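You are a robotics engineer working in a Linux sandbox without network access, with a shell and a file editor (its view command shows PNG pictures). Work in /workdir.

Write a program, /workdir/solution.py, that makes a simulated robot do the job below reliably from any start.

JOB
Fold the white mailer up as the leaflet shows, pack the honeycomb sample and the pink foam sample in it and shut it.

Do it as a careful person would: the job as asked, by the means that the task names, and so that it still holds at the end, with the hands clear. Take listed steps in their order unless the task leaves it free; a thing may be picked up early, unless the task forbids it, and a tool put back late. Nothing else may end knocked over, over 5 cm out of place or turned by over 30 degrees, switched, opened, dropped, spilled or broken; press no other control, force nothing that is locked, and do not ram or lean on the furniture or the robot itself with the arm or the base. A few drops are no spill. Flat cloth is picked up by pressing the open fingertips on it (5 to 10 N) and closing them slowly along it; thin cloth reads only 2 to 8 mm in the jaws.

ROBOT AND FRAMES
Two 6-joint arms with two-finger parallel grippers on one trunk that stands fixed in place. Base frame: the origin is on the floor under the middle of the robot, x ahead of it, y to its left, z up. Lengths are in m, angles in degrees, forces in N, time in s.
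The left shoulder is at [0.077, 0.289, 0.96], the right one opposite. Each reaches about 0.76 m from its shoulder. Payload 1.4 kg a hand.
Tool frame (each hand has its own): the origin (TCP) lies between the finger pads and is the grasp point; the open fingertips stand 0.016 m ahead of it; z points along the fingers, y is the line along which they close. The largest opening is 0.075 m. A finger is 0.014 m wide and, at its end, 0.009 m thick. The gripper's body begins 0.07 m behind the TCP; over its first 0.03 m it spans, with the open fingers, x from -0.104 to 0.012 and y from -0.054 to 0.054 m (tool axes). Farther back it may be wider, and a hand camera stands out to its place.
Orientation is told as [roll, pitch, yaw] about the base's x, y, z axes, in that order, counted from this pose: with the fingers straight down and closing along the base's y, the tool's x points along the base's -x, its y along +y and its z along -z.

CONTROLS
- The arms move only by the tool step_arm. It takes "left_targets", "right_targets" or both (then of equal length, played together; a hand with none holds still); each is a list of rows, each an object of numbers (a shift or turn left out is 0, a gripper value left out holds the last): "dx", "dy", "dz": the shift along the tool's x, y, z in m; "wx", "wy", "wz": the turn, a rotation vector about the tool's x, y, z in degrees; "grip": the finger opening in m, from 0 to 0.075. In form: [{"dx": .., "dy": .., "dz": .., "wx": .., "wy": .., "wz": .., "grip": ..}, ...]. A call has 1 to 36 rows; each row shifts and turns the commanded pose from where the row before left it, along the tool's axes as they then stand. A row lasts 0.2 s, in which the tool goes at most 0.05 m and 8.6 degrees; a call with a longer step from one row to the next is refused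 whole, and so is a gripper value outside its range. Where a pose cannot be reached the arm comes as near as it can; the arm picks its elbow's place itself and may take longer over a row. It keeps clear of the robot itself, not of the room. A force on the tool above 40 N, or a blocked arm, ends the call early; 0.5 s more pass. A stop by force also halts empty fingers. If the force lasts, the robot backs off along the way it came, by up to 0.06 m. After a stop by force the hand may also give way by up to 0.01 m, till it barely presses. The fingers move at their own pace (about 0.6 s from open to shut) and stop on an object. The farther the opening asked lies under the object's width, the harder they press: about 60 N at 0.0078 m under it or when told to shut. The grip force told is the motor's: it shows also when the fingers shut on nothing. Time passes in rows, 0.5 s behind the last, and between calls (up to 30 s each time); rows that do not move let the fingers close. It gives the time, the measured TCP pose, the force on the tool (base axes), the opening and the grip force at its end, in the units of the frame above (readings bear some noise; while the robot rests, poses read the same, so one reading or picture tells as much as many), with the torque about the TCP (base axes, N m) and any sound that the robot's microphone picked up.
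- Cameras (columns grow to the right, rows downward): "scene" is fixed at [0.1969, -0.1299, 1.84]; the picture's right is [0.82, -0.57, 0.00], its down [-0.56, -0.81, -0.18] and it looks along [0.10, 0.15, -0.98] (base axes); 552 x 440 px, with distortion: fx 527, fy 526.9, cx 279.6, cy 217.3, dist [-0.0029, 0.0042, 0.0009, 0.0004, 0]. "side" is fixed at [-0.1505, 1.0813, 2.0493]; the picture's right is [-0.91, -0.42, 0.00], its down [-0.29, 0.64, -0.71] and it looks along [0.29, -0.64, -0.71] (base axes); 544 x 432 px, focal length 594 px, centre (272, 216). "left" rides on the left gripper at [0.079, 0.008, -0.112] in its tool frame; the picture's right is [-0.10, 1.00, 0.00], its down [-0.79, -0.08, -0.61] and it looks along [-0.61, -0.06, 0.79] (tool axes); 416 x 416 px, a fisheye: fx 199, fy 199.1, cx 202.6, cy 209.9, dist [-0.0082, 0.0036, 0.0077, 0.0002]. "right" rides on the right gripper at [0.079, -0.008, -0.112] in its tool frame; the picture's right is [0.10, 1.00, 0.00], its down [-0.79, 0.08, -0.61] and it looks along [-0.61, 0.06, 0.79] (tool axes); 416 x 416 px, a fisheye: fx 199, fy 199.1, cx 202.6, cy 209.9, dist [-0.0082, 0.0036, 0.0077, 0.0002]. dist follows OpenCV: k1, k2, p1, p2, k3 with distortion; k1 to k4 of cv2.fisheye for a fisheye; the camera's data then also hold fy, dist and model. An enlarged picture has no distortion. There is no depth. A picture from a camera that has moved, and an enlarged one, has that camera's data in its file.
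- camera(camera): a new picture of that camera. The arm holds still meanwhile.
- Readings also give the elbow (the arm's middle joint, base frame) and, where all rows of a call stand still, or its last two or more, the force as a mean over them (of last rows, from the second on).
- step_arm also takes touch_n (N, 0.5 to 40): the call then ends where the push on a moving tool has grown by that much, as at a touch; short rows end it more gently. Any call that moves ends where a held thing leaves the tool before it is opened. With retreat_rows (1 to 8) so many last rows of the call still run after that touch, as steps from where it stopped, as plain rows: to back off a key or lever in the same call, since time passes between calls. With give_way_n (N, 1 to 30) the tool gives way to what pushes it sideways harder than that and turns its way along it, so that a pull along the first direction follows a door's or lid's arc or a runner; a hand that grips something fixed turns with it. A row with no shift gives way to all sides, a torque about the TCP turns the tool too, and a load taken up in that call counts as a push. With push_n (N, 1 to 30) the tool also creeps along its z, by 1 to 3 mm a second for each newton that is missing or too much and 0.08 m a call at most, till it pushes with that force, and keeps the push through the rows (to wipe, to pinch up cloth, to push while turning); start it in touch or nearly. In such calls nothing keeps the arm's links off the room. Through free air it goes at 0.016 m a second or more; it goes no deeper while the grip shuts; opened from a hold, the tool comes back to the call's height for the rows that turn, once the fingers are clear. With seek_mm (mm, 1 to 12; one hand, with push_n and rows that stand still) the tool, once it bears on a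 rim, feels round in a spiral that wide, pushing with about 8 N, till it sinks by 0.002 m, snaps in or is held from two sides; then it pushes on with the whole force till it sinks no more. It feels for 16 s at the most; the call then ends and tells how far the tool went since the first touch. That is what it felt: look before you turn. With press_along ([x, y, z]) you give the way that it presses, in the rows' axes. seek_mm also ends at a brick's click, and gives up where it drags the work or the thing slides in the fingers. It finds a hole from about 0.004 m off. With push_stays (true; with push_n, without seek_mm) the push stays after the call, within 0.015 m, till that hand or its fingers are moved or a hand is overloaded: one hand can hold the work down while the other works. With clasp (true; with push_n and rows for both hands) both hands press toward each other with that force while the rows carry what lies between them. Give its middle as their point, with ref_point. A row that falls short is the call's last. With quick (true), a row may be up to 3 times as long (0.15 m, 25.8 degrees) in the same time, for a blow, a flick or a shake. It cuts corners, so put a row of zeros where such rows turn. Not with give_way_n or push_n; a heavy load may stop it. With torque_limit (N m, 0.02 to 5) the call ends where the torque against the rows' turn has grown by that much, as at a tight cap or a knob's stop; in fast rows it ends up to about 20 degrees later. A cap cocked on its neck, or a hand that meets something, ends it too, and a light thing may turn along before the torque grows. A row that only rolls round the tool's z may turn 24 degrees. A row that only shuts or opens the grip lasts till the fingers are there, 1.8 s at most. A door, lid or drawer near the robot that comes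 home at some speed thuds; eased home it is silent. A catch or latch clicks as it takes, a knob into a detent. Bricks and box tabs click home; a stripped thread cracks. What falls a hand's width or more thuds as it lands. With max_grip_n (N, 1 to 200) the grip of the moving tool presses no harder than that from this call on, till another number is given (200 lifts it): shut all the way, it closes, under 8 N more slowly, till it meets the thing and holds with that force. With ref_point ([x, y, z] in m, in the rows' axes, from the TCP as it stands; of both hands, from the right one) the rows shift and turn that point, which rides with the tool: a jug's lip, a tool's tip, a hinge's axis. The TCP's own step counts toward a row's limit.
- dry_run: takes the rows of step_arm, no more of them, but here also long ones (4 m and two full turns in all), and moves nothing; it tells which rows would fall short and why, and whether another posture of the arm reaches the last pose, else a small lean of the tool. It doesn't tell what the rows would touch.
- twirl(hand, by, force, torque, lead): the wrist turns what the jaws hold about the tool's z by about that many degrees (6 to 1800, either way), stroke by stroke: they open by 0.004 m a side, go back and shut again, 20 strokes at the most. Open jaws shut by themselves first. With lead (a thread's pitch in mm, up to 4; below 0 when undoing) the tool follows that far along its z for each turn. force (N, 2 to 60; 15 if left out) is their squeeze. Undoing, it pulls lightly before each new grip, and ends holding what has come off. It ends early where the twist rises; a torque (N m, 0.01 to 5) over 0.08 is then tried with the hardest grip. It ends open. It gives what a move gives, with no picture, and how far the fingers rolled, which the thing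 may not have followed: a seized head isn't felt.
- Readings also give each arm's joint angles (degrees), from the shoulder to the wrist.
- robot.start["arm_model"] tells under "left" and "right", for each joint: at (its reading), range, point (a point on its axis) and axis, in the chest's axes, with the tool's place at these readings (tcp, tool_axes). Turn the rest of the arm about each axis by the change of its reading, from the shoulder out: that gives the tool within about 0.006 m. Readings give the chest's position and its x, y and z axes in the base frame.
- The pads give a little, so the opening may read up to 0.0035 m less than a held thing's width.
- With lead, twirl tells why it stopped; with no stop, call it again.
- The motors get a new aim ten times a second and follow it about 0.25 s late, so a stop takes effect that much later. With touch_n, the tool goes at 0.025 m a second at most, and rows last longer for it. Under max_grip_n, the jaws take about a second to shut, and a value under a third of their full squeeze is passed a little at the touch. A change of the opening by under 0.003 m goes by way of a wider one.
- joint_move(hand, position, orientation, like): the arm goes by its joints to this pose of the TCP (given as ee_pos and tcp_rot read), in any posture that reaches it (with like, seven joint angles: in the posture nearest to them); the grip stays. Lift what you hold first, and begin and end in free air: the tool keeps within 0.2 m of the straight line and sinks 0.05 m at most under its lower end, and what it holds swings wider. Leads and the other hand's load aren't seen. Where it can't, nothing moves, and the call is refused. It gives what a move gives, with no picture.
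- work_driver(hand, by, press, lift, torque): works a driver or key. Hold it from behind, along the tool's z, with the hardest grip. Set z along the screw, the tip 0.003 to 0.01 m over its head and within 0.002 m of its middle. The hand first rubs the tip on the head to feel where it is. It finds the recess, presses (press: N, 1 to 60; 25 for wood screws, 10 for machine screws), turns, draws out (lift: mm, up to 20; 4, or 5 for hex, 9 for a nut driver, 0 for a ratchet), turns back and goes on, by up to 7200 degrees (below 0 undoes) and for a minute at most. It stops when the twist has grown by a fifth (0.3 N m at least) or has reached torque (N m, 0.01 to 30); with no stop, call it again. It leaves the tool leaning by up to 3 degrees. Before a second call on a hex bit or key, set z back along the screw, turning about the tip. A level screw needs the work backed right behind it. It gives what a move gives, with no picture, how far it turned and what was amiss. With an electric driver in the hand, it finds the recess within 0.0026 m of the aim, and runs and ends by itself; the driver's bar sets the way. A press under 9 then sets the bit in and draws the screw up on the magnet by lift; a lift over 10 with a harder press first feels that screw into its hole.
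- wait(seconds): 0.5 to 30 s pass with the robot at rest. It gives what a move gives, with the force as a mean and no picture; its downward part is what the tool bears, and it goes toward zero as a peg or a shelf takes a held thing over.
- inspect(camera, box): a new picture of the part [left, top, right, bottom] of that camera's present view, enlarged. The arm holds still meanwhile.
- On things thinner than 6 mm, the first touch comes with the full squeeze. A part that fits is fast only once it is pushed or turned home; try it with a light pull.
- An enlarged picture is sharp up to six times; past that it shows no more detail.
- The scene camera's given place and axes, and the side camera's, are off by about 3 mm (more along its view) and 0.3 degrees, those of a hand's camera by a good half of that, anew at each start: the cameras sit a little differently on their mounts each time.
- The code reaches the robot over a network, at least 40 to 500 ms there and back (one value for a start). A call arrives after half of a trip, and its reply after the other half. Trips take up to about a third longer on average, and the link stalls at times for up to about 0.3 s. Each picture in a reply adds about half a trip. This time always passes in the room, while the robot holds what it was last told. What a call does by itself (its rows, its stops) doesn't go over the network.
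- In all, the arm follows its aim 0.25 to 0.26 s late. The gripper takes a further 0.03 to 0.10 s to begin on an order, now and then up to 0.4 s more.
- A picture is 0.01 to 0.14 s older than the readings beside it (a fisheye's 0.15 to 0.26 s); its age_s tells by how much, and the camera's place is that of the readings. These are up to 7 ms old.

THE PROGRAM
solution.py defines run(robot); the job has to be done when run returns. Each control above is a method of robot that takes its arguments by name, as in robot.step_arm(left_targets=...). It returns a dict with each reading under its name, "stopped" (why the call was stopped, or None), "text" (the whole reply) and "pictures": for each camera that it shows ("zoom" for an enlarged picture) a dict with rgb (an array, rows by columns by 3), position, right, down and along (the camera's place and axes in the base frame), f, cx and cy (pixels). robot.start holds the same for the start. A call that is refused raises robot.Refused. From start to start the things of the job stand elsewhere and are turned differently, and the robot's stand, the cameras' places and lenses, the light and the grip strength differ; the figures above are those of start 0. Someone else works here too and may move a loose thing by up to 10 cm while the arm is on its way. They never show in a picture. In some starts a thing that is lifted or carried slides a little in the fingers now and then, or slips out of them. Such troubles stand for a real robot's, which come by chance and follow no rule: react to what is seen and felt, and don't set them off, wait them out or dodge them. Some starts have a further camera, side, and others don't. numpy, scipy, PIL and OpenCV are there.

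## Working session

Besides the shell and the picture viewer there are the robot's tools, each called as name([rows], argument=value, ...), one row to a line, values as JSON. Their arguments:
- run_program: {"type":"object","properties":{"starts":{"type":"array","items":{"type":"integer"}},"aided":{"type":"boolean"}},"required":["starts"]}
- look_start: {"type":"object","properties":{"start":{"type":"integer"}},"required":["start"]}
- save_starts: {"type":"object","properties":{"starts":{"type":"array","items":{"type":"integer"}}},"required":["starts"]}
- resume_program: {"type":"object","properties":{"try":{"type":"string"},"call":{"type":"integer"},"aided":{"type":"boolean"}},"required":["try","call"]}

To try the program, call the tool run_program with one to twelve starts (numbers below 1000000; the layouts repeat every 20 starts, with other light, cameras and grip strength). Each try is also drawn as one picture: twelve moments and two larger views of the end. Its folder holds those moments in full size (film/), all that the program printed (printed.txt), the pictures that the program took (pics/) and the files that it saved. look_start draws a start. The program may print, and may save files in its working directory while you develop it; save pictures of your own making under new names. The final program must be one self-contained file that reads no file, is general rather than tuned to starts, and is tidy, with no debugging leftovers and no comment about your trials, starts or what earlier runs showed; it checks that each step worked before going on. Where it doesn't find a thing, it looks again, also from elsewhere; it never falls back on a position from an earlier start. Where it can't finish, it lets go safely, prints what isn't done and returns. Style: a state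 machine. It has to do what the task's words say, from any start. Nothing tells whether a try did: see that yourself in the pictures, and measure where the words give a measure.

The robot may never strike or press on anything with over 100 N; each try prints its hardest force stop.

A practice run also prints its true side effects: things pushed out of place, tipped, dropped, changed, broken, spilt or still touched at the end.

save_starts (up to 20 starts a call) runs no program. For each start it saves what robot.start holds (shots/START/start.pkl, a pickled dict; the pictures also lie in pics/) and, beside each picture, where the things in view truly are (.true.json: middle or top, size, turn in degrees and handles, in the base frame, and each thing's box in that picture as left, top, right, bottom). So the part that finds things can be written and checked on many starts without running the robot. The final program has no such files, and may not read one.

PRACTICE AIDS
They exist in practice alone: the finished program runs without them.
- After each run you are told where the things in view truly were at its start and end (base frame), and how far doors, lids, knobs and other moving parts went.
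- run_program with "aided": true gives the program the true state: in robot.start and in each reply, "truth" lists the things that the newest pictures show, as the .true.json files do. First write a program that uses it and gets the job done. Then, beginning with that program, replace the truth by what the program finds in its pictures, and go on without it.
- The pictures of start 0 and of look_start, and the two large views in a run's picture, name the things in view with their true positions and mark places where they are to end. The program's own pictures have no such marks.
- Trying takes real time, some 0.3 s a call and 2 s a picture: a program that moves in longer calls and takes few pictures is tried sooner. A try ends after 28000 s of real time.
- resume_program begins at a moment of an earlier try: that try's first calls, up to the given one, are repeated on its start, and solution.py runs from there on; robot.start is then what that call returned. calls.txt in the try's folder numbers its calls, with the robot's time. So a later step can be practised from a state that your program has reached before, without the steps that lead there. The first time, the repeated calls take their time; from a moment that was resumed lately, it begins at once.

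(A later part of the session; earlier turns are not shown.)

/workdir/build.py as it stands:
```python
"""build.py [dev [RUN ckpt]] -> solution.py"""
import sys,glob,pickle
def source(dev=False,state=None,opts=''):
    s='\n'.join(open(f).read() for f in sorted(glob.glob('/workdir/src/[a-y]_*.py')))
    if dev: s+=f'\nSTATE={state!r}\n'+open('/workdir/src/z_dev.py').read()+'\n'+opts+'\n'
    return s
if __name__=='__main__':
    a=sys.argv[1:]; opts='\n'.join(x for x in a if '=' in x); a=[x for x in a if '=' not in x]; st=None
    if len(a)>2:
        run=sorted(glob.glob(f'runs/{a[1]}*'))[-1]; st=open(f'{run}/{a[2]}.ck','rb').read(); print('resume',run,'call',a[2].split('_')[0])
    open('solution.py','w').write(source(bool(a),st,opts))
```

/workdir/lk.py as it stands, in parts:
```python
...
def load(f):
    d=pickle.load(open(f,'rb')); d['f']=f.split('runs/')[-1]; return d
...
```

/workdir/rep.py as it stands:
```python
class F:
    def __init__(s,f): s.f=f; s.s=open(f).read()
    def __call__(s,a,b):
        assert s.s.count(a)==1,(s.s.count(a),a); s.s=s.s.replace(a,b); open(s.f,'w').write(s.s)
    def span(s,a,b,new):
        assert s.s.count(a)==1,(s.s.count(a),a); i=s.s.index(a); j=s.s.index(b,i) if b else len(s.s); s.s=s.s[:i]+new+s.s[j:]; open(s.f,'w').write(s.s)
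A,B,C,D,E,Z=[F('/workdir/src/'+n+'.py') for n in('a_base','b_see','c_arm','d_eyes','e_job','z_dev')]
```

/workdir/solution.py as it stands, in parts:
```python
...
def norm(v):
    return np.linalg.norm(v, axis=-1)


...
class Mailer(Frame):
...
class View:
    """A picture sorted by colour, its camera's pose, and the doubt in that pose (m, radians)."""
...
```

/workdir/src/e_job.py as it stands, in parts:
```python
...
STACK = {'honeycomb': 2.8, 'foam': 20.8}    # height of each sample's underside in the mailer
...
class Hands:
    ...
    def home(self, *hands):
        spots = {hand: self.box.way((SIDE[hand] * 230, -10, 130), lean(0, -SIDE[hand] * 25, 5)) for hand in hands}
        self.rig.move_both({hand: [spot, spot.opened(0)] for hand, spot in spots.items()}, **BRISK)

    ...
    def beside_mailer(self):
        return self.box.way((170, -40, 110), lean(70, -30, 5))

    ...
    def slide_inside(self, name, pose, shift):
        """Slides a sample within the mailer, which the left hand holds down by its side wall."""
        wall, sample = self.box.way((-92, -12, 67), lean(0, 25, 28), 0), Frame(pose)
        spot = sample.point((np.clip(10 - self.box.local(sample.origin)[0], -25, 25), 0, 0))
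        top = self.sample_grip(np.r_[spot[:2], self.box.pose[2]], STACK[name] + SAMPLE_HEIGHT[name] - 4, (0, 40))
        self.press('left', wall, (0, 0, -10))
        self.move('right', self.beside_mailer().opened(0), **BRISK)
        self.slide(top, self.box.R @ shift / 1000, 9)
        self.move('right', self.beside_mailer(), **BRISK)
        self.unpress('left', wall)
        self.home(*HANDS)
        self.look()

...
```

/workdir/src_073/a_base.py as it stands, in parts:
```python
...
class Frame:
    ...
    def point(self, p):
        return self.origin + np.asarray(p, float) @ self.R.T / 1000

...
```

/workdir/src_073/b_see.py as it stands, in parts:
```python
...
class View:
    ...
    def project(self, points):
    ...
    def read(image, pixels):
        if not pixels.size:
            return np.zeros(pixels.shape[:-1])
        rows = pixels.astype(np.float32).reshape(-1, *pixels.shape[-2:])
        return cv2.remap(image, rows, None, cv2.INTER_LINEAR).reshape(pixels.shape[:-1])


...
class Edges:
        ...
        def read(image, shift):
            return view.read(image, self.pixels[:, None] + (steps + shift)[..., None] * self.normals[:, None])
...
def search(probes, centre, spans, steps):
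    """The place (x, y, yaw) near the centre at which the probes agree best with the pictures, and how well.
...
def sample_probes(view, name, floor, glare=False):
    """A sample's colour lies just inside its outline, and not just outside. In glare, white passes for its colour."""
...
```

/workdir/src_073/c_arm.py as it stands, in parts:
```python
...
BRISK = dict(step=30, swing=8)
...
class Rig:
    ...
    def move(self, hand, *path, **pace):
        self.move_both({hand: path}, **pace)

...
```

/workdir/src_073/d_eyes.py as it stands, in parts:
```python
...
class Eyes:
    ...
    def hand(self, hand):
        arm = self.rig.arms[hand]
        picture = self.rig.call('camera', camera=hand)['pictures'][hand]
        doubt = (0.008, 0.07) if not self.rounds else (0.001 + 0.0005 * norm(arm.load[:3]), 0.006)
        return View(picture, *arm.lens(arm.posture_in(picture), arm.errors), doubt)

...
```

```bash
cd /workdir && for r in runs/0[67]*; do ./lg "$(basename $r)" check_packed 2>/dev/null | awk '/=====/{st=$3" "$4; first=1} /search/{ if (first && st ~ /check_packed/) {gsub(/\[|\]|,/," "); print st, $5; first=0} }'; done | sort -k3 -n | awk '{a[NR]=$0} END {print NR; for(i=1;i<=12;i++) print a[i]; print a[int(NR/2)]; print a[NR]}'
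```

```text
93
check_packed foam 0.43
check_packed foam 0.44
check_packed foam 0.44
check_packed foam 0.44
check_packed foam 0.44
check_packed foam 0.44
check_packed foam 0.46
check_packed foam 0.46
check_packed honeycomb 0.46
check_packed foam 0.47
check_packed foam 0.47
check_packed foam 0.47
check_packed foam 0.54
check_packed honeycomb 0.69
```

View /workdir/runs/084_start218/pics/543_right.png

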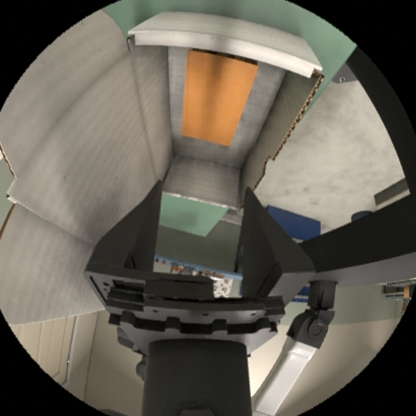

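```bash
cd /workdir && python - <<'EOF'
import glob,cv2,numpy as np
fs=sorted(glob.glob('runs/084_start218/pics/*_right.png'))
fs=[f for f in fs if 560<int(f.split('/')[-1][:3])<610]
print(fs)
ims=[cv2.putText(cv2.imread(f),f.split('/')[-1][:3],(5,20),0,0.7,(0,255,255),2) for f in fs[:8]]
while len(ims)<8: ims.append(ims[0]*0)
cv2.imwrite('v/a.png',np.vstack([np.hstack(ims[:4]),np.hstack(ims[4:])]))
EOF
```

```text
['runs/084_start218/pics/578_right.png', 'runs/084_start218/pics/583_right.png', 'runs/084_start218/pics/589_right.png', 'runs/084_start218/pics/592_right.png', 'runs/084_start218/pics/595_right.png', 'runs/084_start218/pics/601_right.png', 'runs/084_start218/pics/606_right.png']
```

View /workdir/v/a.png

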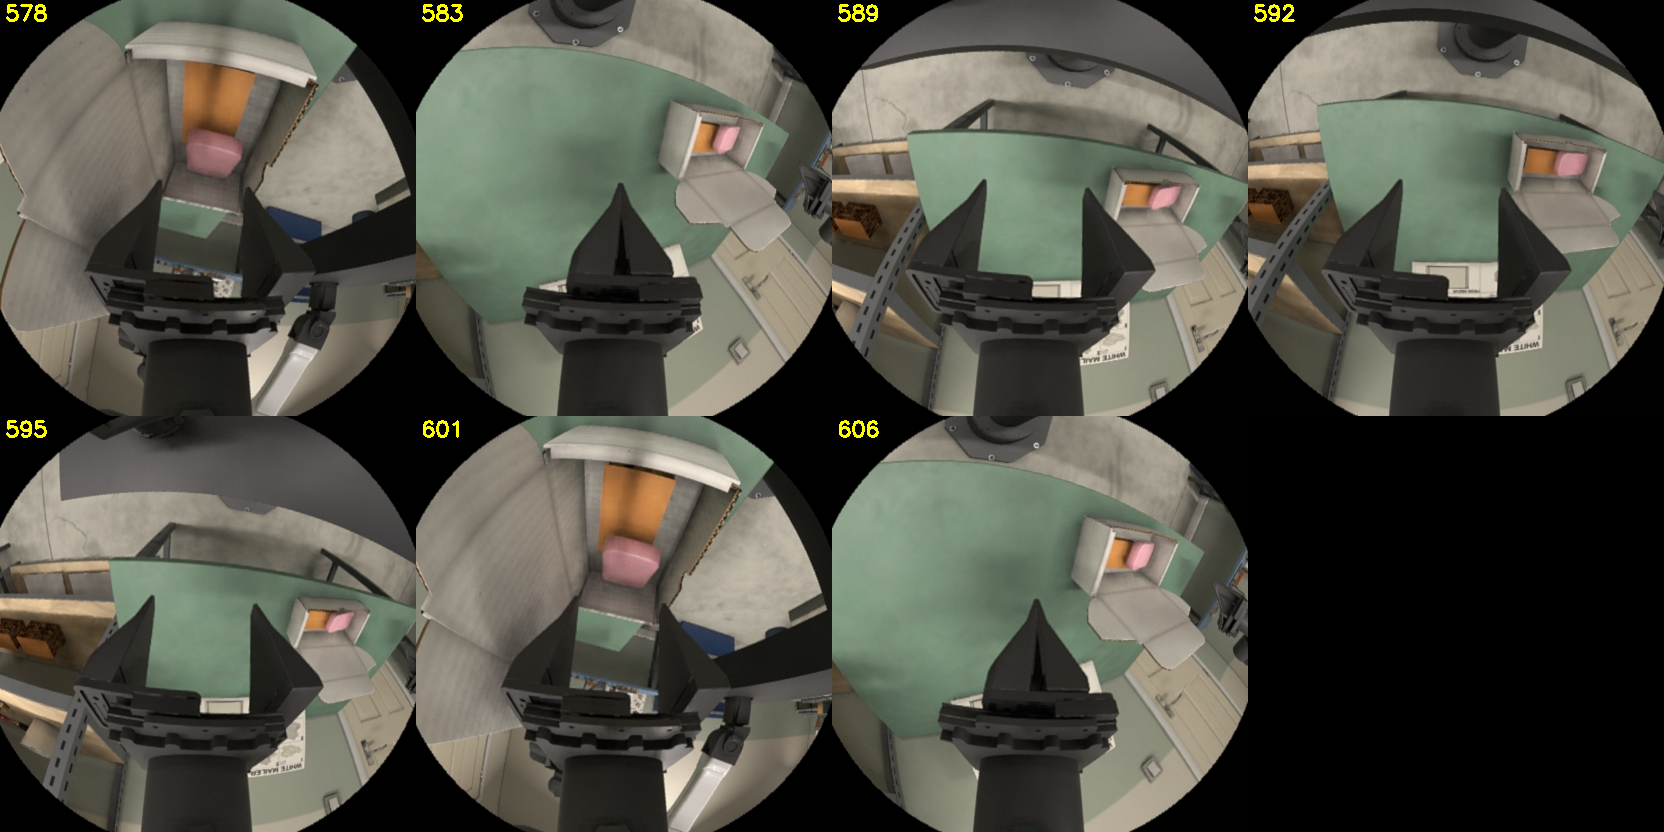

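```bash
cd /workdir && cat > /tmp/p.py <<'EOF'
from rep import *
E("""        probes = sample_probes(self.eyes.hand('right'), name, STACK[name])
        pose, score = search(probes, goal, (0.036, 0.06, 42), (0.006, 0.006, 6))
""","""        view = self.eyes.hand('right')
        pose, score = search(sample_probes(view, name, STACK[name]), goal, (0.036, 0.06, 42), (0.006, 0.006, 6))
        inside = self.box.point([(u, v, STACK[name] + 10) for u in range(-80, 81, 8) for v in range(-40, 41, 8)])
        share = view.read(view.maps[name], view.project(inside)).mean()
""")
E("""        if score < 0.3:
            return f'pack {name}'
""","""        if score < 0.3 and share < 0.12:
            return f'pack {name}'
""")
EOF
python /tmp/p.py; sed -n 1,60p ev3.py; grep -n "class View" -A50 src/b_see.py | head -90
```

```text
from sh3 import *
rows=[]
for a in sys.argv[1:]:
    run,n=a.split(':'); d=load(f'/workdir/runs/{run}/look{int(n):04d}.pkl'); m=Mailer(*d['truth'][:2]); V=views_of(d); r=[]
    fit(V,m,np.array([.002,.002,1]+[0 if n=='base' else 1 for n in PANELS]))
    for v in V:
        e=Edges(v,Shape(m)); s=e.support()
        def over(im,T):
            for p,b,x in zip(e.pixels,e.brown,s): cv2.circle(im,T(p),40,((255,128,0) if b else (0,0,255)) if x>.5 else (255,255,0) if x>0 else (255,0,0) if b else (255,0,255),-1,cv2.LINE_AA,4)
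        r.append(crop(v,m,560,over)); st=e.strength(np.arange(-2,2.1,.5)[None]).max(1)[e.brown]
        print(a,len(st),np.percentile(st,[20,50,80]).round(2).tolist() if len(st) else '')
    rows.append(np.hstack(r))
cv2.imwrite('v/a.png',np.vstack(rows)[...,::-1])
40:class View:
41-    """A picture sorted by colour, its camera's pose, and the doubt in that pose (m, radians)."""
42-
43-    def __init__(self, picture, lens, axes, doubt):
44-        self.picture, self.lens, self.axes, self.doubt = picture, lens, axes, np.repeat(doubt, 3)
45-        rgb = cv2.GaussianBlur(picture['rgb'].astype(np.float32), (0, 0), 0.6) + 1
46-        cast, level = table_colour(rgb)
47-        self.clipped, rgb = ramp(rgb[..., 1], 225, 245), balanced(rgb, cast)
48-        tint = tint_of(rgb)
49-        self.red, self.light = rgb[..., 0].copy(), rgb[..., 1] / level
50-        self.brown = cv2.GaussianBlur((tint[..., 1] - tint[..., 0]) * ramp(self.light, 0.2, 0.4), (0, 0), 0.8)
51-        self.maps = {name: (ramp(norm(tint - colour), 0.1 + 0.3 * norm(colour), 0.05 + 0.2 * norm(colour))
52-                            * ramp(self.light, 0.3, 0.45)).astype(np.float32) for name, colour in TINTS.items()}
53-        self.maps['card'] = (ramp(norm(tint), 0.17, 0.1) * ramp(self.light, 0.65, 0.9)).astype(np.float32)
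54-        self.solid = (ramp(norm(tint), 0.2, 0.12) * ramp(self.light, 0.4, 0.55)
55-                      * interp(self.light, [0.6, 1.2], [2, 1])).astype(np.float32)
56-
57-    def project(self, points):
58-        c, q = self.picture, (points - self.lens) @ self.axes
59-        if c.get('model') == 'fisheye':
60-            off_axis = norm(q[..., :2]) + 1e-9
61-            angle = np.arctan2(off_axis, q[..., 2])
62-            xy = q[..., :2] * (angle * np.polyval([*c['dist'][::-1], 1], angle ** 2) / off_axis)[..., None]
63-        else:
64-            xy = q[..., :2] / np.maximum(q[..., 2:], 1e-3)
65-        return xy * [c['f'], c.get('fy', c['f'])] + [c['cx'], c['cy']]
66-
67-    @staticmethod
68-    def read(image, pixels):
69-        if not pixels.size:
70-            return np.zeros(pixels.shape[:-1])
71-        rows = pixels.astype(np.float32).reshape(-1, *pixels.shape[-2:])
72-        return cv2.remap(image, rows, None, cv2.INTER_LINEAR).reshape(pixels.shape[:-1])
73-
74-
75-def rim_of(outline, spacing=6):
76-    """Points along a convex outline, and the outward normal at each."""
77-    corners = np.array([(*corner, 0) for corner in outline], float)
78-    points, normals = [], []
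79-    for a, b in zip(corners, np.roll(corners, -1, 0)):
80-        count, out = int(norm(b - a) / spacing), unit(np.cross(b - a, UP))
81-        points += [a + (b - a) * (k + 0.5) / count for k in range(count)]
82-        normals += [out * np.sign(out @ (a - corners.mean(0)))] * count
83-    return np.array(points), np.array(normals)
84-
85-
86-def lineage(name):
87-    return [name] + lineage(PANELS[name].parent) if name else []
88-
89-
90-def inside(rim, normals, spots):
```

```bash
cd /workdir && sed -i "s/        inside = self.box.point(\[(u, v, STACK/        spots = self.box.point([(u, v, STACK/; s/view.project(inside)).mean()/view.project(spots)).mean()/" src/e_job.py && python build.py && cat > /tmp/x.py <<'EOF'
import json,cv2,numpy as np
import solution as S
def view(f):
    c=json.load(open(f+'.json')); c['rgb']=cv2.imread(f+'.png')[...,::-1].copy()
    return S.View(c,np.array(c['position']),np.array([c['right'],c['down'],c['along']]).T,(1,1))
box=S.Mailer((0.383,0.097,-84))
for n in (543,578,601):
    v=view(f'runs/084_start218/pics/{n}_right')
    for name in S.STACK:
        spots = box.point([(u, w, S.STACK[name] + 10) for u in range(-80, 81, 8) for w in range(-40, 41, 8)])
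        print(n,name,v.read(v.maps[name], v.project(spots)).mean())
EOF
python /tmp/x.py
```

```text
543 honeycomb 0.4425776
543 foam 0.0
578 honeycomb 0.3235017
578 foam 0.2701333
601 honeycomb 0.3341762
601 foam 0.27887067
```

```bash
cd /workdir && cat > /tmp/x.py <<'EOF'
import json,cv2,glob,numpy as np
import solution as S
ref=json.load(open('runs/084_start218/pics/578_right.json'))
box0=S.Mailer((0.381,0.092,-84))
for r in sorted(glob.glob('runs/07[35]_*')):
    out=[]
    for f in sorted(glob.glob(r+'/pics/*_right.json')):
        c=json.load(open(f))
        d=np.subtract(c['position'],ref['position'])
        if np.linalg.norm(d)<0.045 and np.dot(c['along'],ref['along'])>0.99 and np.dot(c['right'],ref['right'])>0.98:
            c['rgb']=cv2.imread(f[:-4]+'png')[...,::-1].copy()
            v=S.View(c,np.array(c['position']),np.array([c['right'],c['down'],c['along']]).T,(1,1))
            box=S.Mailer((0.381+d[0],0.092+d[1],-85))
            out.append([round(float(v.read(v.maps[name], v.project(box.point([(u, w, S.STACK[name] + 10) for u in range(-80, 81, 8) for w in range(-40, 41, 8)]))).mean()),2) for name in S.STACK])
    print(r,out)
EOF
python /tmp/x.py
```

```text
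runs/073_start200 [[0.41, 0.0], [0.02, 0.45]]
runs/073_start201 [[0.41, 0.0], [0.05, 0.4]]
runs/073_start202 [[0.45, 0.0], [0.05, 0.42]]
runs/073_start203 [[0.39, 0.0], [0.01, 0.47]]
runs/073_start204 [[0.47, 0.0], [0.07, 0.43]]
runs/073_start205 [[0.44, 0.0], [0.06, 0.44]]
runs/073_start206 [[0.42, 0.0], [0.43, 0.0], [0.02, 0.43]]
runs/073_start207 [[0.36, 0.0], [0.04, 0.37]]
runs/073_start208 [[0.41, 0.0], [0.02, 0.41]]
runs/073_start209 [[0.42, 0.0], [0.05, 0.41]]
runs/073_start210 [[0.48, 0.0], [0.03, 0.44]]
runs/073_start211 [[0.46, 0.0], [0.02, 0.45]]
runs/075_start212 [[0.43, 0.0], [0.04, 0.44]]
runs/075_start213 [[0.37, 0.0], [0.04, 0.34]]
runs/075_start214 [[0.5, 0.0], [0.03, 0.49]]
runs/075_start215 [[0.36, 0.0], [0.03, 0.38]]
runs/075_start216 [[0.48, 0.0], [0.04, 0.44]]
runs/075_start217 [[0.35, 0.0], [0.04, 0.35]]
runs/075_start218 [[0.46, 0.0], [0.05, 0.47]]
runs/075_start219 [[0.46, 0.0], [0.04, 0.42]]
runs/075_start228 [[0.41, 0.0], [0.03, 0.42]]
runs/075_start229 [[0.41, 0.0], [0.06, 0.41]]
runs/075_start230 [[0.44, 0.0], [0.02, 0.5]]
runs/075_start233 [[0.36, 0.0], [0.03, 0.37]]
```

```bash
cd /workdir && cat > /tmp/p.py <<'EOF'
from rep import *
E("""        pose, score = search(sample_probes(view, name, STACK[name]), goal,""","""        pose, _ = search(sample_probes(view, name, STACK[name]), goal,""")
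E("""        if score < 0.3 and share < 0.12:
""","""        if share < 0.12:
""")
EOF
python /tmp/p.py && python build.py dev 076_start218 361_fold_side_right "STOP='fold_tuck'" "OFF={'honeycomb':(19,0,0,0),'foam':(-34,-10,-8,0)}"
```

```text
resume runs/076_start218 call 361
```

resume_program(try="076_start218", call=361, aided=true)

```text
start 218: the program ran to its end; ended at 1129 s after 115 calls; force stops 0; side effects: none; picture: runs/085_start218/film.png
truly, at the start (base frame, m): white mailer middle [0.456, 0.037, 0.741], turned -74.0 degrees; honeycomb sample middle [0.381, -0.276, 0.749], turned -162.0 degrees; white mailer inside top [0.46, 0.038, 0.743], turned -74.0 degrees; pink foam sample middle [0.539, -0.329, 0.748], turned -54.0 degrees; white mailer left inner wall middle [0.404, 0.223, 0.741], turned to -0.0 degrees (shut 90.0, open 0.0); white mailer left wall top middle [0.413, 0.192, 0.741], turned to -0.0 degrees (shut 90.0, open 0.0); white mailer left outer wall middle [0.421, 0.16, 0.741], turned to -0.0 degrees (shut 90.0, open 0.0); white mailer left front ear middle [0.348, 0.128, 0.741], turned to -0.0 degrees (shut 90.0, open 0.0); white mailer left back ear middle [0.501, 0.171, 0.741], turned to 0.0 degrees (shut 90.0, open 0.0); white mailer left lid wing middle [0.581, 0.185, 0.741], turned to 0.0 degrees (shut 90.0, open 0.0); glue pot middle [0.696, -0.65, 1.009], turned 90.0 degrees
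truly, at the end (base frame, m): white mailer middle [0.389, 0.105, 0.741], turned -84.0 degrees; honeycomb sample middle [0.394, 0.086, 0.752], turned -85.0 degrees; white mailer inside top [0.393, 0.106, 0.743], turned -84.0 degrees; pink foam sample middle [0.379, 0.143, 0.767], turned 94.0 degrees; white mailer left lid wing middle [0.432, 0.219, 0.851], turned to -0.1 degrees (shut 90.0, open 0.0); white mailer right lid wing middle [0.453, 0.003, 0.851], turned to -0.1 degrees (shut 90.0, open 0.0); white mailer left wall top middle [0.38, 0.2, 0.801], turned to 82.5 degrees (shut 90.0, open 0.0); white mailer right wall top middle [0.399, 0.011, 0.801], turned to 81.9 degrees (shut 90.0, open 0.0); white mailer left outer wall middle [0.379, 0.204, 0.771], turned to 89.6 degrees (shut 90.0, open 0.0); white mailer left inner wall middle [0.38, 0.196, 0.773], turned to 96.7 degrees (shut 90.0, open 0.0); white mailer right outer wall middle [0.399, 0.007, 0.771], turned to 89.6 degrees (shut 90.0, open 0.0); white mailer right inner wall middle [0.398, 0.015, 0.773], turned to 97.3 degrees (shut 90.0, open 0.0); white mailer lid middle [0.442, 0.111, 0.85], turned to -0.7 degrees (shut 90.0, open 0.0); white mailer tuck flap middle [0.444, 0.111, 0.926], turned to 0.5 degrees (shut 90.0, open 0.0); white mailer front wall middle [0.338, 0.1, 0.771], turned to 89.6 degrees (shut 90.0, open 0.0); white mailer back wall middle [0.441, 0.111, 0.771], turned to 89.2 degrees (shut 90.0, open 0.0)
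truly, parts that move: white mailer left inner wall turns from 90 (shut) to 0 (open) degrees: -0 at the start, -0 to 96.8 on the way, 96.7 at the end; white mailer left wall top turns from 90 (shut) to 0 (open) degrees: -0 at the start, -0 to 82.5 on the way, 82.5 at the end; white mailer left outer wall turns from 90 (shut) to 0 (open) degrees: -0 at the start, -0 to 89.6 on the way, 89.6 at the end; white mailer left front ear turns from 90 (shut) to 0 (open) degrees: -0 at the start, -0 to 89.4 on the way, 89.4 at the end; white mailer left back ear turns from 90 (shut) to 0 (open) degrees: 0 at the start, 0 to 89.4 on the way, 89.4 at the end; white mailer left lid wing turns from 90 (shut) to 0 (open) degrees: 0 at the start, -0.1 to 0 on the way, -0.1 at the end; white mailer right lid wing turns from 90 (shut) to 0 (open) degrees: -0.1 at the start, -0.1 to -0.1 on the way, -0.1 at the end; white mailer right wall top turns from 90 (shut) to 0 (open) degrees: 81.8 at the start, 81.8 to 81.9 on the way, 81.9 at the end
END fold_tuck {}
```

```bash
cd /workdir && W=190 ./lg '085*' check_packed | grep -vE "track|ERR|home|let_go|pinch|carry|unpress|slide_inside|press l|check_packed r" | head -70
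```

```text
===== 404 check_packed honeycomb t=994
   search [0.39, 0.067, -85.78] 0.66 hone [0.4 0.3 0.8] 0.752 0
   search [0.385, 0.085, -84.402] 0.62 hone [  5.  -17.7  -0.6] 0.752 0
414 LOOK [385.3  86.4 -84.2] fr=88 ba=89
===== 414 check_packed honeycomb t=1006
   search [0.39, 0.069, -85.574] 0.66 hone [ 0.6 -1.2  0.6] 0.752 0
   search [0.385, 0.086, -84.241] 0.64 hone [  5.4 -17.8  -0.8] 0.752 0
425 LOOK [385.4  86.4 -84.2] fr=88 ba=89
===== 425 pack foam t=1027
431 hold_front r[56 -47 33] e[1 4 1] r1 f1 g2.6/56 W3 fr=88 ba=89 | [0.6 5.8] 0.4
434 hold_front r[55 -51 31] e[0 1 -1] r0 f9 g2.6/56 W9 fr=89 ba=89 | [0. 4.6] -0.1
   search [0.384, 0.1, -84.822] 0.46 hone [  4.7 -17.8  -1.2] 0.752 0
439 LOOK [384.5 100.7 -85.1] fr=89 ba=89
   search [0.385, 0.099, -85.066] 0.65 hone [  3.7 -17.6  -1. ] 0.752 0
446 LOOK [385.1 100.  -84.9] fr=88 ba=89
447 find_sample r[258 -138 211] e[-1 1 1] r1 f0 g74.8/0 W2 fr=89 ba=89 | [-0.4 -0.5] -0.2
   search [0.394, 0.087, -85.556] 0.24 hone [-6.2 -4.9 -0.5] 0.752 0
   search [0.534, -0.329, -53.889] 0.67 pink [ 0.7  1.2 -0.1] 0.748 0
   search [0.533, -0.327, -54.556] 0.66 pink [ 2.  -0.8  0.5] 0.748 0
===== 466 check_packed foam t=1114
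   search [0.38, 0.12, -72.888] 0.24 pink [ -4.8  23.3 166.9] 0.767 19
   search [0.385, 0.105, -84.355] 0.66 hone [  5.6 -18.1  -0.7] 0.752 0
476 LOOK [385.9 105.7 -84.3] fr=89 ba=89
```

```bash
cd /workdir && sed -n 706,778p src/e_job.py; for r in runs/07[35]_*; do echo $r $(ls $r/pics | tail -1) $(grep -c . $r/calls.txt); done | head -3; ./lg '082*' shut_lid | grep -E "LOOK|====="
```

```text
    def fold_tuck(self):
        """Twists the tuck over with the open jaws astride it."""
        box = self.box
        if self.folds['tuck'] > (46 if self.tries < 3 else 35):
            return NEXT
        self.hold_front('left', self.place_for_closing, 85, 32)
        first, back = max(self.folds['tuck'], 0), self.folds['back']

        def at(angle, grip=None, moment=0):
            R = turn(x=back - 90 + angle) @ lean(90, -interp(angle, [0, 60], [72, 86]), 0) @ turn(z=139)
            tip = on('tuck', {'back': back, 'tuck': angle}, 64, 209.9 + interp(angle, [0, 110], [29, 32]))
            return box.way(tip + 2.5 * R[:, 0], R, grip, (0, 10 * moment, 0), (moment, 0, 0))
        self.move('right', at(first, 48).backed(80), at(first).backed(50), **BRISK)
        self.rig.settle('right', 3)
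        self.move('right', at(first), step=15)
        self.move('right', at(first, 22), rest=3)
        self.move('right', *(at(a, moment=interp(a, [0, 15, 40, 110], [0, 0.22, 0.14, 0.2]))
                             for a in np.r_[first + 5:116:5]), swing=4)
        self.rig.wait(CREASE_TIME)
        self.move('right', *(at(a) for a in range(115, 66, -6)))
        self.let_go('right', 40, 60)
        self.let_go('left', 30, 70)
        self.look(tuck=60)
        return AGAIN

    def fold_wing(self, hand):
        """Sweeps a wing round with one finger and clamps it flat against the lid, so that it stays upright."""
        box, s, wing = self.box, SIDE[hand], f'{hand}_wing'
        if self.folds[wing] > (86 if self.tries < 4 else 80):
            return NEXT
        self.hold_front(OTHER[hand], self.place_for_closing, 90, 32)
        ride, upright = self.riding(OTHER[hand]), turn(x=self.folds['back'] - 90)

        def at(out, ahead, grip, force=(0, 0), spin=0):
            ride()
            R = upright @ turn(z=-s * spin) @ lean(90, 55 if hand == 'left' else -78, 0)
            tip = on('lid', self.folds, s * (87.2 + out), 163, ahead) + R[:, 1] * np.sign(R[1, 1]) * (grip / 2 + 4.5)
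            return box.way(tip, R, grip, upright @ [s * force[0], -force[1], 0])
        sweep = {0: (35, -10, 64, (0, 0.5), 4), 14: (35, 2, 64, (0, 2), 4), 30: (35, 13, 64, (0, 2.5), 4),
                 48: (32, 23, 64, (-0.5, 2.2), 4), 65: (24, 31, 64, (-1, 1.2), 3), 85: (12, 35, 64, (-1.5, 0.5), 2),
                 100: (0, 35, 64, (-2, 0)), 115: (-12, 32, 64, (-2, -0.7)), 125: (-18, 28, 42, (-2, -0.5)),
                 145: (-28, 24, 36, (-1.5, 0))}
        self.move(hand, at(75, 0, 64), at(75, -35, 64, spin=4), at(35, -35, 64, spin=4), **BRISK)
        self.rig.settle(hand)
        self.rig.follow(hand, lambda angle: at(*sweep[angle]), sweep, 6, 4)
        self.move(hand, at(-28, 13, 14, (-1, 0)), step=3)
        self.rig.wait(CREASE_TIME)
        self.move(hand, *(at(out, 28, 32) for out in (-26, -6, 14, 40)), step=4)
        self.move(hand, at(70, 28, 32), **BRISK)
        self.home(hand)
        self.let_go(OTHER[hand], 30, 70)
        self.look(**{wing: 93}, tuck=self.folds['tuck'])
        return AGAIN

    def shut_lid(self):
        """Sets a finger behind the mailer as a stop, steers the tuck inside the front wall and presses the lid home."""
        box, first = self.box, self.folds['lid']
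        level = first + self.folds['back'] - 91
        if level > 80.5 and self.folds['back'] > 85:    # once the side walls hide the lid's edges, it reads about 85
            return NEXT
        if first < 15:
            self.bring_to(self.place_for_closing)

        def stop(z, gap=0):
            return box.way((60, 61.5 + gap, z + 5), lean(0, -53, -6), 0)

        def steer(station, gap=0):
            lid, tuck, *moments = station
            folds = {'back': interp(lid, [0, 12], [85, 91]), 'lid': lid, 'tuck': tuck}
            touch, slant = on('tuck', folds, 52, 238.9, -HALF_CARD), interp(lid, [0, 25, 50], [12, 14, 28])
            nudged = [on('tuck', folds | {name: folds[name] + 1}, 52, 238.9, -HALF_CARD) for name in ('lid', 'tuck')]
            levers = (nudged - touch)[:, 1:] / np.radians(1000)
runs/073_start200 677_zoom.png 621
runs/073_start201 676_zoom.png 621
runs/073_start202 682_zoom.png 629
===== 710 shut_lid t=1640
722 LOOK [383.5 116.7 -83.9] fr=90 ba=83 li=-2 tu=54 LW=94 RW=96
768 LOOK [386.4 112.2 -83.7] fr=91 ba=90 li=81 tu=90 LW=94 RW=96
===== 768 shut_lid t=1749
781 LOOK [385.7 112.3 -83.7] fr=91 ba=90 li=82 tu=90 LW=94 RW=96
798 LOOK [389.4 112.2 -84.4] fr=89 ba=90 li=85 tu=89 LW=94 RW=96
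===== 798 shut_lid t=1823
```

```bash
cd /workdir && for r in runs/0[67][0-9]_*; do ./lg "$(basename $r)" shut_lid 2>/dev/null | grep LOOK | tail -n +2 | awk -v r=$(basename $r) '{s=""; for(i=1;i<=NF;i++) if ($i ~ /^(li|tu|ba)=/) s=s" "$i; o=o" |"s} END {if (o!="") print r, o}'; done | tail -50
```

```text
062_start10  | ba=91 li=53 tu=59
063_start10  | ba=91 li=91 tu=89
063_start14  | ba=91 li=91 tu=89
063_start5  | ba=91 li=89 tu=91
063_start7  | ba=88 li=87 tu=91
064_start0  | ba=90 li=86 tu=89
064_start1  | ba=90 li=85 tu=90 | ba=91 li=84 tu=90 | ba=89 li=86 tu=89
064_start12  | ba=87 li=90 tu=90
064_start13  | ba=90 li=63 tu=106 | ba=90 li=63 tu=104 | ba=85 li=37 tu=80 | ba=85 li=38 tu=81 | ba=90 li=81 tu=91
064_start19  | ba=90 li=85 tu=90
064_start3  | ba=90 li=86 tu=88
064_start4  | ba=90 li=85 tu=90
064_start6  | ba=89 li=87 tu=88
064_start8  | ba=89 li=87 tu=89
067_start12  | ba=91 li=86 tu=92
067_start13  | ba=89 li=83 tu=99 | ba=90 li=81 tu=99 | ba=83 li=93 tu=90
067_start17  | ba=91 li=85 tu=89
067_start2  | ba=90 li=85 tu=90
067_start5  | ba=90 li=86 tu=89
067_start7  | ba=90 li=86 tu=89
068_start11  | ba=86 li=89 tu=86
068_start20  | ba=91 li=85 tu=90
068_start24  | ba=90 li=95 tu=90
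068_start26  | ba=90 li=85 tu=90
068_start28  | ba=90 li=85 tu=89
068_start29  | ba=91 li=85 tu=89
068_start30  | ba=90 li=85 tu=89
068_start34  | ba=90 li=85 tu=90 | ba=91 li=83 tu=91 | ba=89 li=86 tu=88
068_start35  | ba=91 li=85 tu=89 | ba=90 li=85 tu=89 | ba=90 li=86 tu=89
068_start36  | ba=90 li=85 tu=90
068_start38  | ba=90 li=85 tu=90
072_start1001  | ba=92 li=84 tu=91 | ba=92 li=85 tu=91 | ba=90 li=85 tu=90
072_start1002  | ba=88 li=87 tu=88
072_start1007  | ba=90 li=86 tu=89
072_start1009  | ba=91 li=85 tu=90
072_start1018  | ba=91 li=85 tu=90 | ba=91 li=85 tu=90 | ba=89 li=86 tu=88
072_start1020  | ba=91 li=85 tu=89
072_start1024  | ba=90 li=85 tu=89
072_start1030  | ba=90 li=86 tu=89
072_start1031  | ba=87 li=88 tu=86
072_start1052  | ba=90 li=85 tu=90
072_start1056  | ba=91 li=84 tu=91 | ba=92 li=85 tu=91 | ba=82 li=94 tu=91
072_start33  | ba=91 li=85 tu=90 | ba=91 li=87 tu=88 | ba=89 li=87 tu=88
```

```bash
cd /workdir && cat > /tmp/p.py <<'EOF'
from rep import *
E.span("""        pose, _ = search(sample_probes(view, name, STACK[name]), goal,""","""        self.move('right', self.beside_mailer(), **BRISK)
        self.home('right')
""","""        pose, score = search(sample_probes(view, name, STACK[name]), goal, (0.036, 0.06, 42), (0.006, 0.006, 6))
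        spots = self.box.point([(u, v, STACK[name] + 8) for u in range(-96, 97, 8) for v in range(-48, 49, 8)])
        colour = view.read(view.maps[name], view.project(spots)) + 1e-6
        if score < 0.33:        # the outline of a sample that lies tilted does not fit
            pose = np.r_[np.average(spots, 0, colour)[:2], goal[2]]
""")
E("""        if share < 0.12:
""","""        if colour.mean() < 0.08:
""")
EOF
python /tmp/p.py && sed -n '/def check_packed/,/def fold_tuck/p' src/e_job.py
```

```text
    def check_packed(self, name):
        """Looks into the mailer: the sample must lie clear of where the wings and the tuck will go."""
        goal, before = self.packed_pose(), self.box.pose
        above = self.over_mailer(goal, 30).opened(63)
        if norm(self.arms['right'].tip()[0] - above.p) > 0.1:
            self.move('right', self.beside_mailer(), **BRISK)
        self.move('right', above, rest=5)
        view = self.eyes.hand('right')
        pose, score = search(sample_probes(view, name, STACK[name]), goal, (0.036, 0.06, 42), (0.006, 0.006, 6))
        spots = self.box.point([(u, v, STACK[name] + 8) for u in range(-96, 97, 8) for v in range(-48, 49, 8)])
        colour = view.read(view.maps[name], view.project(spots)) + 1e-6
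        if score < 0.33:        # the outline of a sample that lies tilted does not fit
            pose = np.r_[np.average(spots, 0, colour)[:2], goal[2]]
        self.move('right', self.beside_mailer(), **BRISK)
        self.home('right')
        self.look()
        if not near(self.box.pose, before, 12, 5):
            return AGAIN
        if colour.mean() < 0.08:
            return f'pack {name}'
        u, v, _ = self.box.local(sample_rim(pose)).T
        if (np.abs(u).max() < 74 and v.min() > -41) or self.tries > 4:
            return NEXT
        self.slide_inside(name, pose, [np.clip(0, -56 - u.min(), 56 - u.max()), max(-28 - v.min(), 0), 0])
        return AGAIN

    def fold_tuck(self):
```

```bash
cd /workdir && python build.py dev 076_start218 361_fold_side_right "STOP='fold_tuck'" "OFF={'honeycomb':(19,0,0,0),'foam':(-34,-10,-8,0)}"
```

```text
resume runs/076_start218 call 361
```

resume_program(try="076_start218", call=361, aided=true)

```text
start 218: the program ran to its end; ended at 1129 s after 114 calls; force stops 0; side effects: none; picture: runs/086_start218/film.png
truly, at the start (base frame, m): white mailer middle [0.456, 0.037, 0.741], turned -74.0 degrees; honeycomb sample middle [0.381, -0.276, 0.749], turned -162.0 degrees; white mailer inside top [0.46, 0.038, 0.743], turned -74.0 degrees; pink foam sample middle [0.539, -0.329, 0.748], turned -54.0 degrees; white mailer left inner wall middle [0.404, 0.223, 0.741], turned to -0.0 degrees (shut 90.0, open 0.0); white mailer left wall top middle [0.413, 0.192, 0.741], turned to -0.0 degrees (shut 90.0, open 0.0); white mailer left outer wall middle [0.421, 0.16, 0.741], turned to -0.0 degrees (shut 90.0, open 0.0); white mailer left front ear middle [0.348, 0.128, 0.741],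 turned to -0.0 degrees (shut 90.0, open 0.0); white mailer left back ear middle [0.501, 0.171, 0.741], turned to 0.0 degrees (shut 90.0, open 0.0); white mailer left lid wing middle [0.581, 0.185, 0.741], turned to 0.0 degrees (shut 90.0, open 0.0); glue pot middle [0.696, -0.65, 1.009], turned 90.0 degrees
truly, at the end (base frame, m): white mailer middle [0.382, 0.09, 0.741], turned -82.0 degrees; honeycomb sample middle [0.393, 0.059, 0.752], turned -82.0 degrees; white mailer inside top [0.386, 0.091, 0.743], turned -82.0 degrees; pink foam sample middle [0.379, 0.104, 0.769], turned 96.0 degrees; white mailer right lid wing middle [0.451, -0.01, 0.851], turned to -0.1 degrees (shut 90.0, open 0.0); white mailer left lid wing middle [0.421, 0.205, 0.851], turned to -0.1 degrees (shut 90.0, open 0.0); white mailer right wall top middle [0.396, -0.004, 0.801], turned to 81.9 degrees (shut 90.0, open 0.0); white mailer left wall top middle [0.369, 0.184, 0.801], turned to 83.7 degrees (shut 90.0, open 0.0); white mailer right outer wall middle [0.396, -0.007, 0.771], turned to 89.6 degrees (shut 90.0, open 0.0); white mailer left outer wall middle [0.369, 0.188, 0.771], turned to 89.6 degrees (shut 90.0, open 0.0); white mailer right inner wall middle [0.395, 0.0, 0.773], turned to 97.3 degrees (shut 90.0, open 0.0); white mailer left inner wall middle [0.37, 0.181, 0.773], turned to 95.6 degrees (shut 90.0, open 0.0); white mailer lid middle [0.436, 0.098, 0.85], turned to -0.7 degrees (shut 90.0, open 0.0); white mailer tuck flap middle [0.438, 0.098, 0.926], turned to 0.5 degrees (shut 90.0, open 0.0); white mailer front wall middle [0.332, 0.083, 0.771], turned to 91.3 degrees (shut 90.0, open 0.0); white mailer back wall middle [0.434, 0.097, 0.771], turned to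 89.1 degrees (shut 90.0, open 0.0)
truly, parts that move: white mailer left inner wall turns from 90 (shut) to 0 (open) degrees: -0 at the start, -0 to 96.8 on the way, 95.6 at the end; white mailer left wall top turns from 90 (shut) to 0 (open) degrees: -0 at the start, -0 to 83.7 on the way, 83.7 at the end; white mailer left outer wall turns from 90 (shut) to 0 (open) degrees: -0 at the start, -0 to 90.4 on the way, 89.6 at the end; white mailer left front ear turns from 90 (shut) to 0 (open) degrees: -0 at the start, -0 to 89.4 on the way, 89.4 at the end; white mailer left back ear turns from 90 (shut) to 0 (open) degrees: 0 at the start, 0 to 89.4 on the way, 89.4 at the end; white mailer left lid wing turns from 90 (shut) to 0 (open) degrees: 0 at the start, -0.1 to 0 on the way, -0.1 at the end; white mailer right lid wing turns from 90 (shut) to 0 (open) degrees: -0.1 at the start, -0.1 to -0.1 on the way, -0.1 at the end; white mailer right wall top turns from 90 (shut) to 0 (open) degrees: 81.8 at the start, 81.8 to 81.9 on the way, 81.9 at the end
END fold_tuck {}
```

```bash
cd /workdir && W=190 ./lg '086*' "check_packed foam" | grep -vE "track|ERR|home|let_go|pinch|carry|unpress|slide_inside|press l|check_packed r" | tail -50
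```

```text
===== 439 check_packed foam t=1061
   search [0.367, 0.128, -87.067] 0.25 pink [  1.    0.3 181. ] 0.767 19
   search [0.377, 0.09, -82.0] 0.66 hone [  7.  -17.4  -0. ] 0.752 0
449 LOOK [378.2  91.5 -82. ] fr=91 ba=89
453 slide r[-13 -7 132] e[-1 0 0] r0 f0 g0.0/39 W4 fr=91 ba=89 | [-0.2 -0.1] -0.0
454 press r[-12 -9 44] e[1 -2 -4] r1 f0 g0.0/39 W2 fr=91 ba=89 | [-0.2 -0.1] -0.0
455 press r[-11 -11 39] e[2 -4 -3] r1 f9 g0.0/39 W10 fr=91 ba=89 | [-0.2 -0.1] -0.0
456 slide r[17 -7 38] e[-3 -7 -4] r2 f9 g0.0/38 W8 fr=91 ba=89 | [-0.1 0. ] 0.1
457 slide r[14 -6 132] e[-2 2 4] r1 f0 g0.0/39 W3 fr=91 ba=89 | [0. -0.] 0.0
   search [0.378, 0.09, -81.956] 0.68 pink [ -2.9  15.  177.9] 0.769 0
464 LOOK [379.2  90.5 -82. ] fr=91 ba=88
===== 464 check_packed foam t=1106
   search [0.375, 0.104, -83.315] 0.38 pink [ -0.2   0.9 179.3] 0.769 0
   search [0.378, 0.089, -81.803] 0.68 pink [ -3.   15.6 177.8] 0.769 0
475 LOOK [379.4  90.5 -82. ] fr=91 ba=88
```

```bash
cd /workdir && python build.py && awk 'length>120{print FILENAME": "FNR}' solution.py; wc -l solution.py; python -m pyflakes solution.py 2>&1 | head; grep -nE "open\(|pickle|truth|debug|print\(" solution.py; grep -n "#" solution.py | cut -c1-170; python -c "import solution"
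```

```text
1801 solution.py
python3.13: No module named pyflakes
1774:                print(f'recovering from {state}: {trouble}')
1786:            print(f'{state}: {trouble}')
1801:    print('Not done: ' + ', '.join(steps_from(state)) if state else 'The mailer is folded, packed and shut.')
27:# ---------------------------------------------------------------- geometry
96:# ---------------------------------------------------------------- the mailer
196:# ---------------------------------------------------------------- seeing
198:TINTS = {'card': (0, 0), 'table': (0.21, 0.10), 'honeycomb': (-0.34, 0.49), 'foam': (-0.25, -0.09)}  # log G/R, G/B
504:# ---------------------------------------------------------------- the arms
506:JOINTS = [0, 1, 3, 4, 5, 6]                             # the readings list a fixed joint too
507:TIP = np.array([0, 0, 0.016])                           # fingertips in the tool frame
508:STIFFNESS = np.array([80, 80, 80, 10, 10, 10.0])        # N m per radian of lag behind the command
509:PLAY = np.radians([0.37, 0.18, 0.05, 0.46, 0.7, 0.6])   # friction, as lag
512:FLEX_PER_NM = np.radians([0, 0.045, 0, 0.4, 0.38, 0])   # give between a motor and its link
515:MARGINS = np.radians([[3, 3, 33, 3, 3, 3], [-3] * 6])   # kept from the joints' lower and upper ends
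516:HAND_TIPS = np.array([(79, 0, -128), (-85, 35, -105), (-85, -35, -105), (-45, 0, -200)]) / 1000   # camera, body, wrist
517:HAND_BULK = np.array([[(-58, -48, -86), (58, 48, 20)], [(-110, -60, -216), (100, 60, -86)]]) / 1000   # with a sample
518:TRUNK_CORNER = 0.169, 0.845                             # x and z within which the hands may not be sent
546:        self.errors = np.zeros(18)      # joint zeros, camera mount (shift, turn), arm's foot (shift, turn)
547:        self.heading = np.zeros(6)      # the way each joint moved last
818:# ---------------------------------------------------------------- the cameras
876:            errors[:, 16] += 0.02 * x[36]       # the trunk leans under both arms alike
926:# ---------------------------------------------------------------- the job
928:STEPS = {                               # the states in their order, each with the folds that it may change
941:PLACE_FOR_SIDES = 0.38, 0.19, -85       # x, y and yaw at which both arms reach all that they need to
944:CREASE_TIME = 12                        # s for which a fold is held so that it sets
947:SIGHTING_POSES = {                      # u, v, z, spin, to_u, to_v
955:STACK = {'honeycomb': 2.8, 'foam': 20.8}    # height of each sample's underside in the mailer
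959:           (70, 114, 0.2, 0.14)]        # angles of the lid and the tuck, and the moments that they need
1050:        way_left = 1.15 * (place - self.box.pose)       # the card slips a little under the fingers
1208:        else:       # the flap has been rolled before, and hangs over the ears
1417:        room = np.clip(self.table_end + 0.31, 0, 0.045)     # for the right forearm, if the table ends near
1441:        for reach in (0, 3, 6, 8):      # the fingers lean outward, so that the elbow stays bent
1581:        if not self.rig.clicks:     # a front wall that leans out holds the tab up with its ear
1619:        if score < 0.33:        # the outline of a sample that lies tilted does not fit
1692:        if level > 80.5 and self.folds['back'] > 85:    # once the side walls hide the lid's edges, it reads about 85
1721:        box.place([*box.point((0, slack, 0))[:2], box.pose[2]])     # the mailer will slide up to the stop
1723:        if first + self.folds['tuck'] < 158 and first < 68:     # the tuck is not behind the front wall yet
```

```bash
cd /workdir && cp solution.py solution_087.py && rm -rf src_087 && cp -r src src_087
```

```text
(no output)
```

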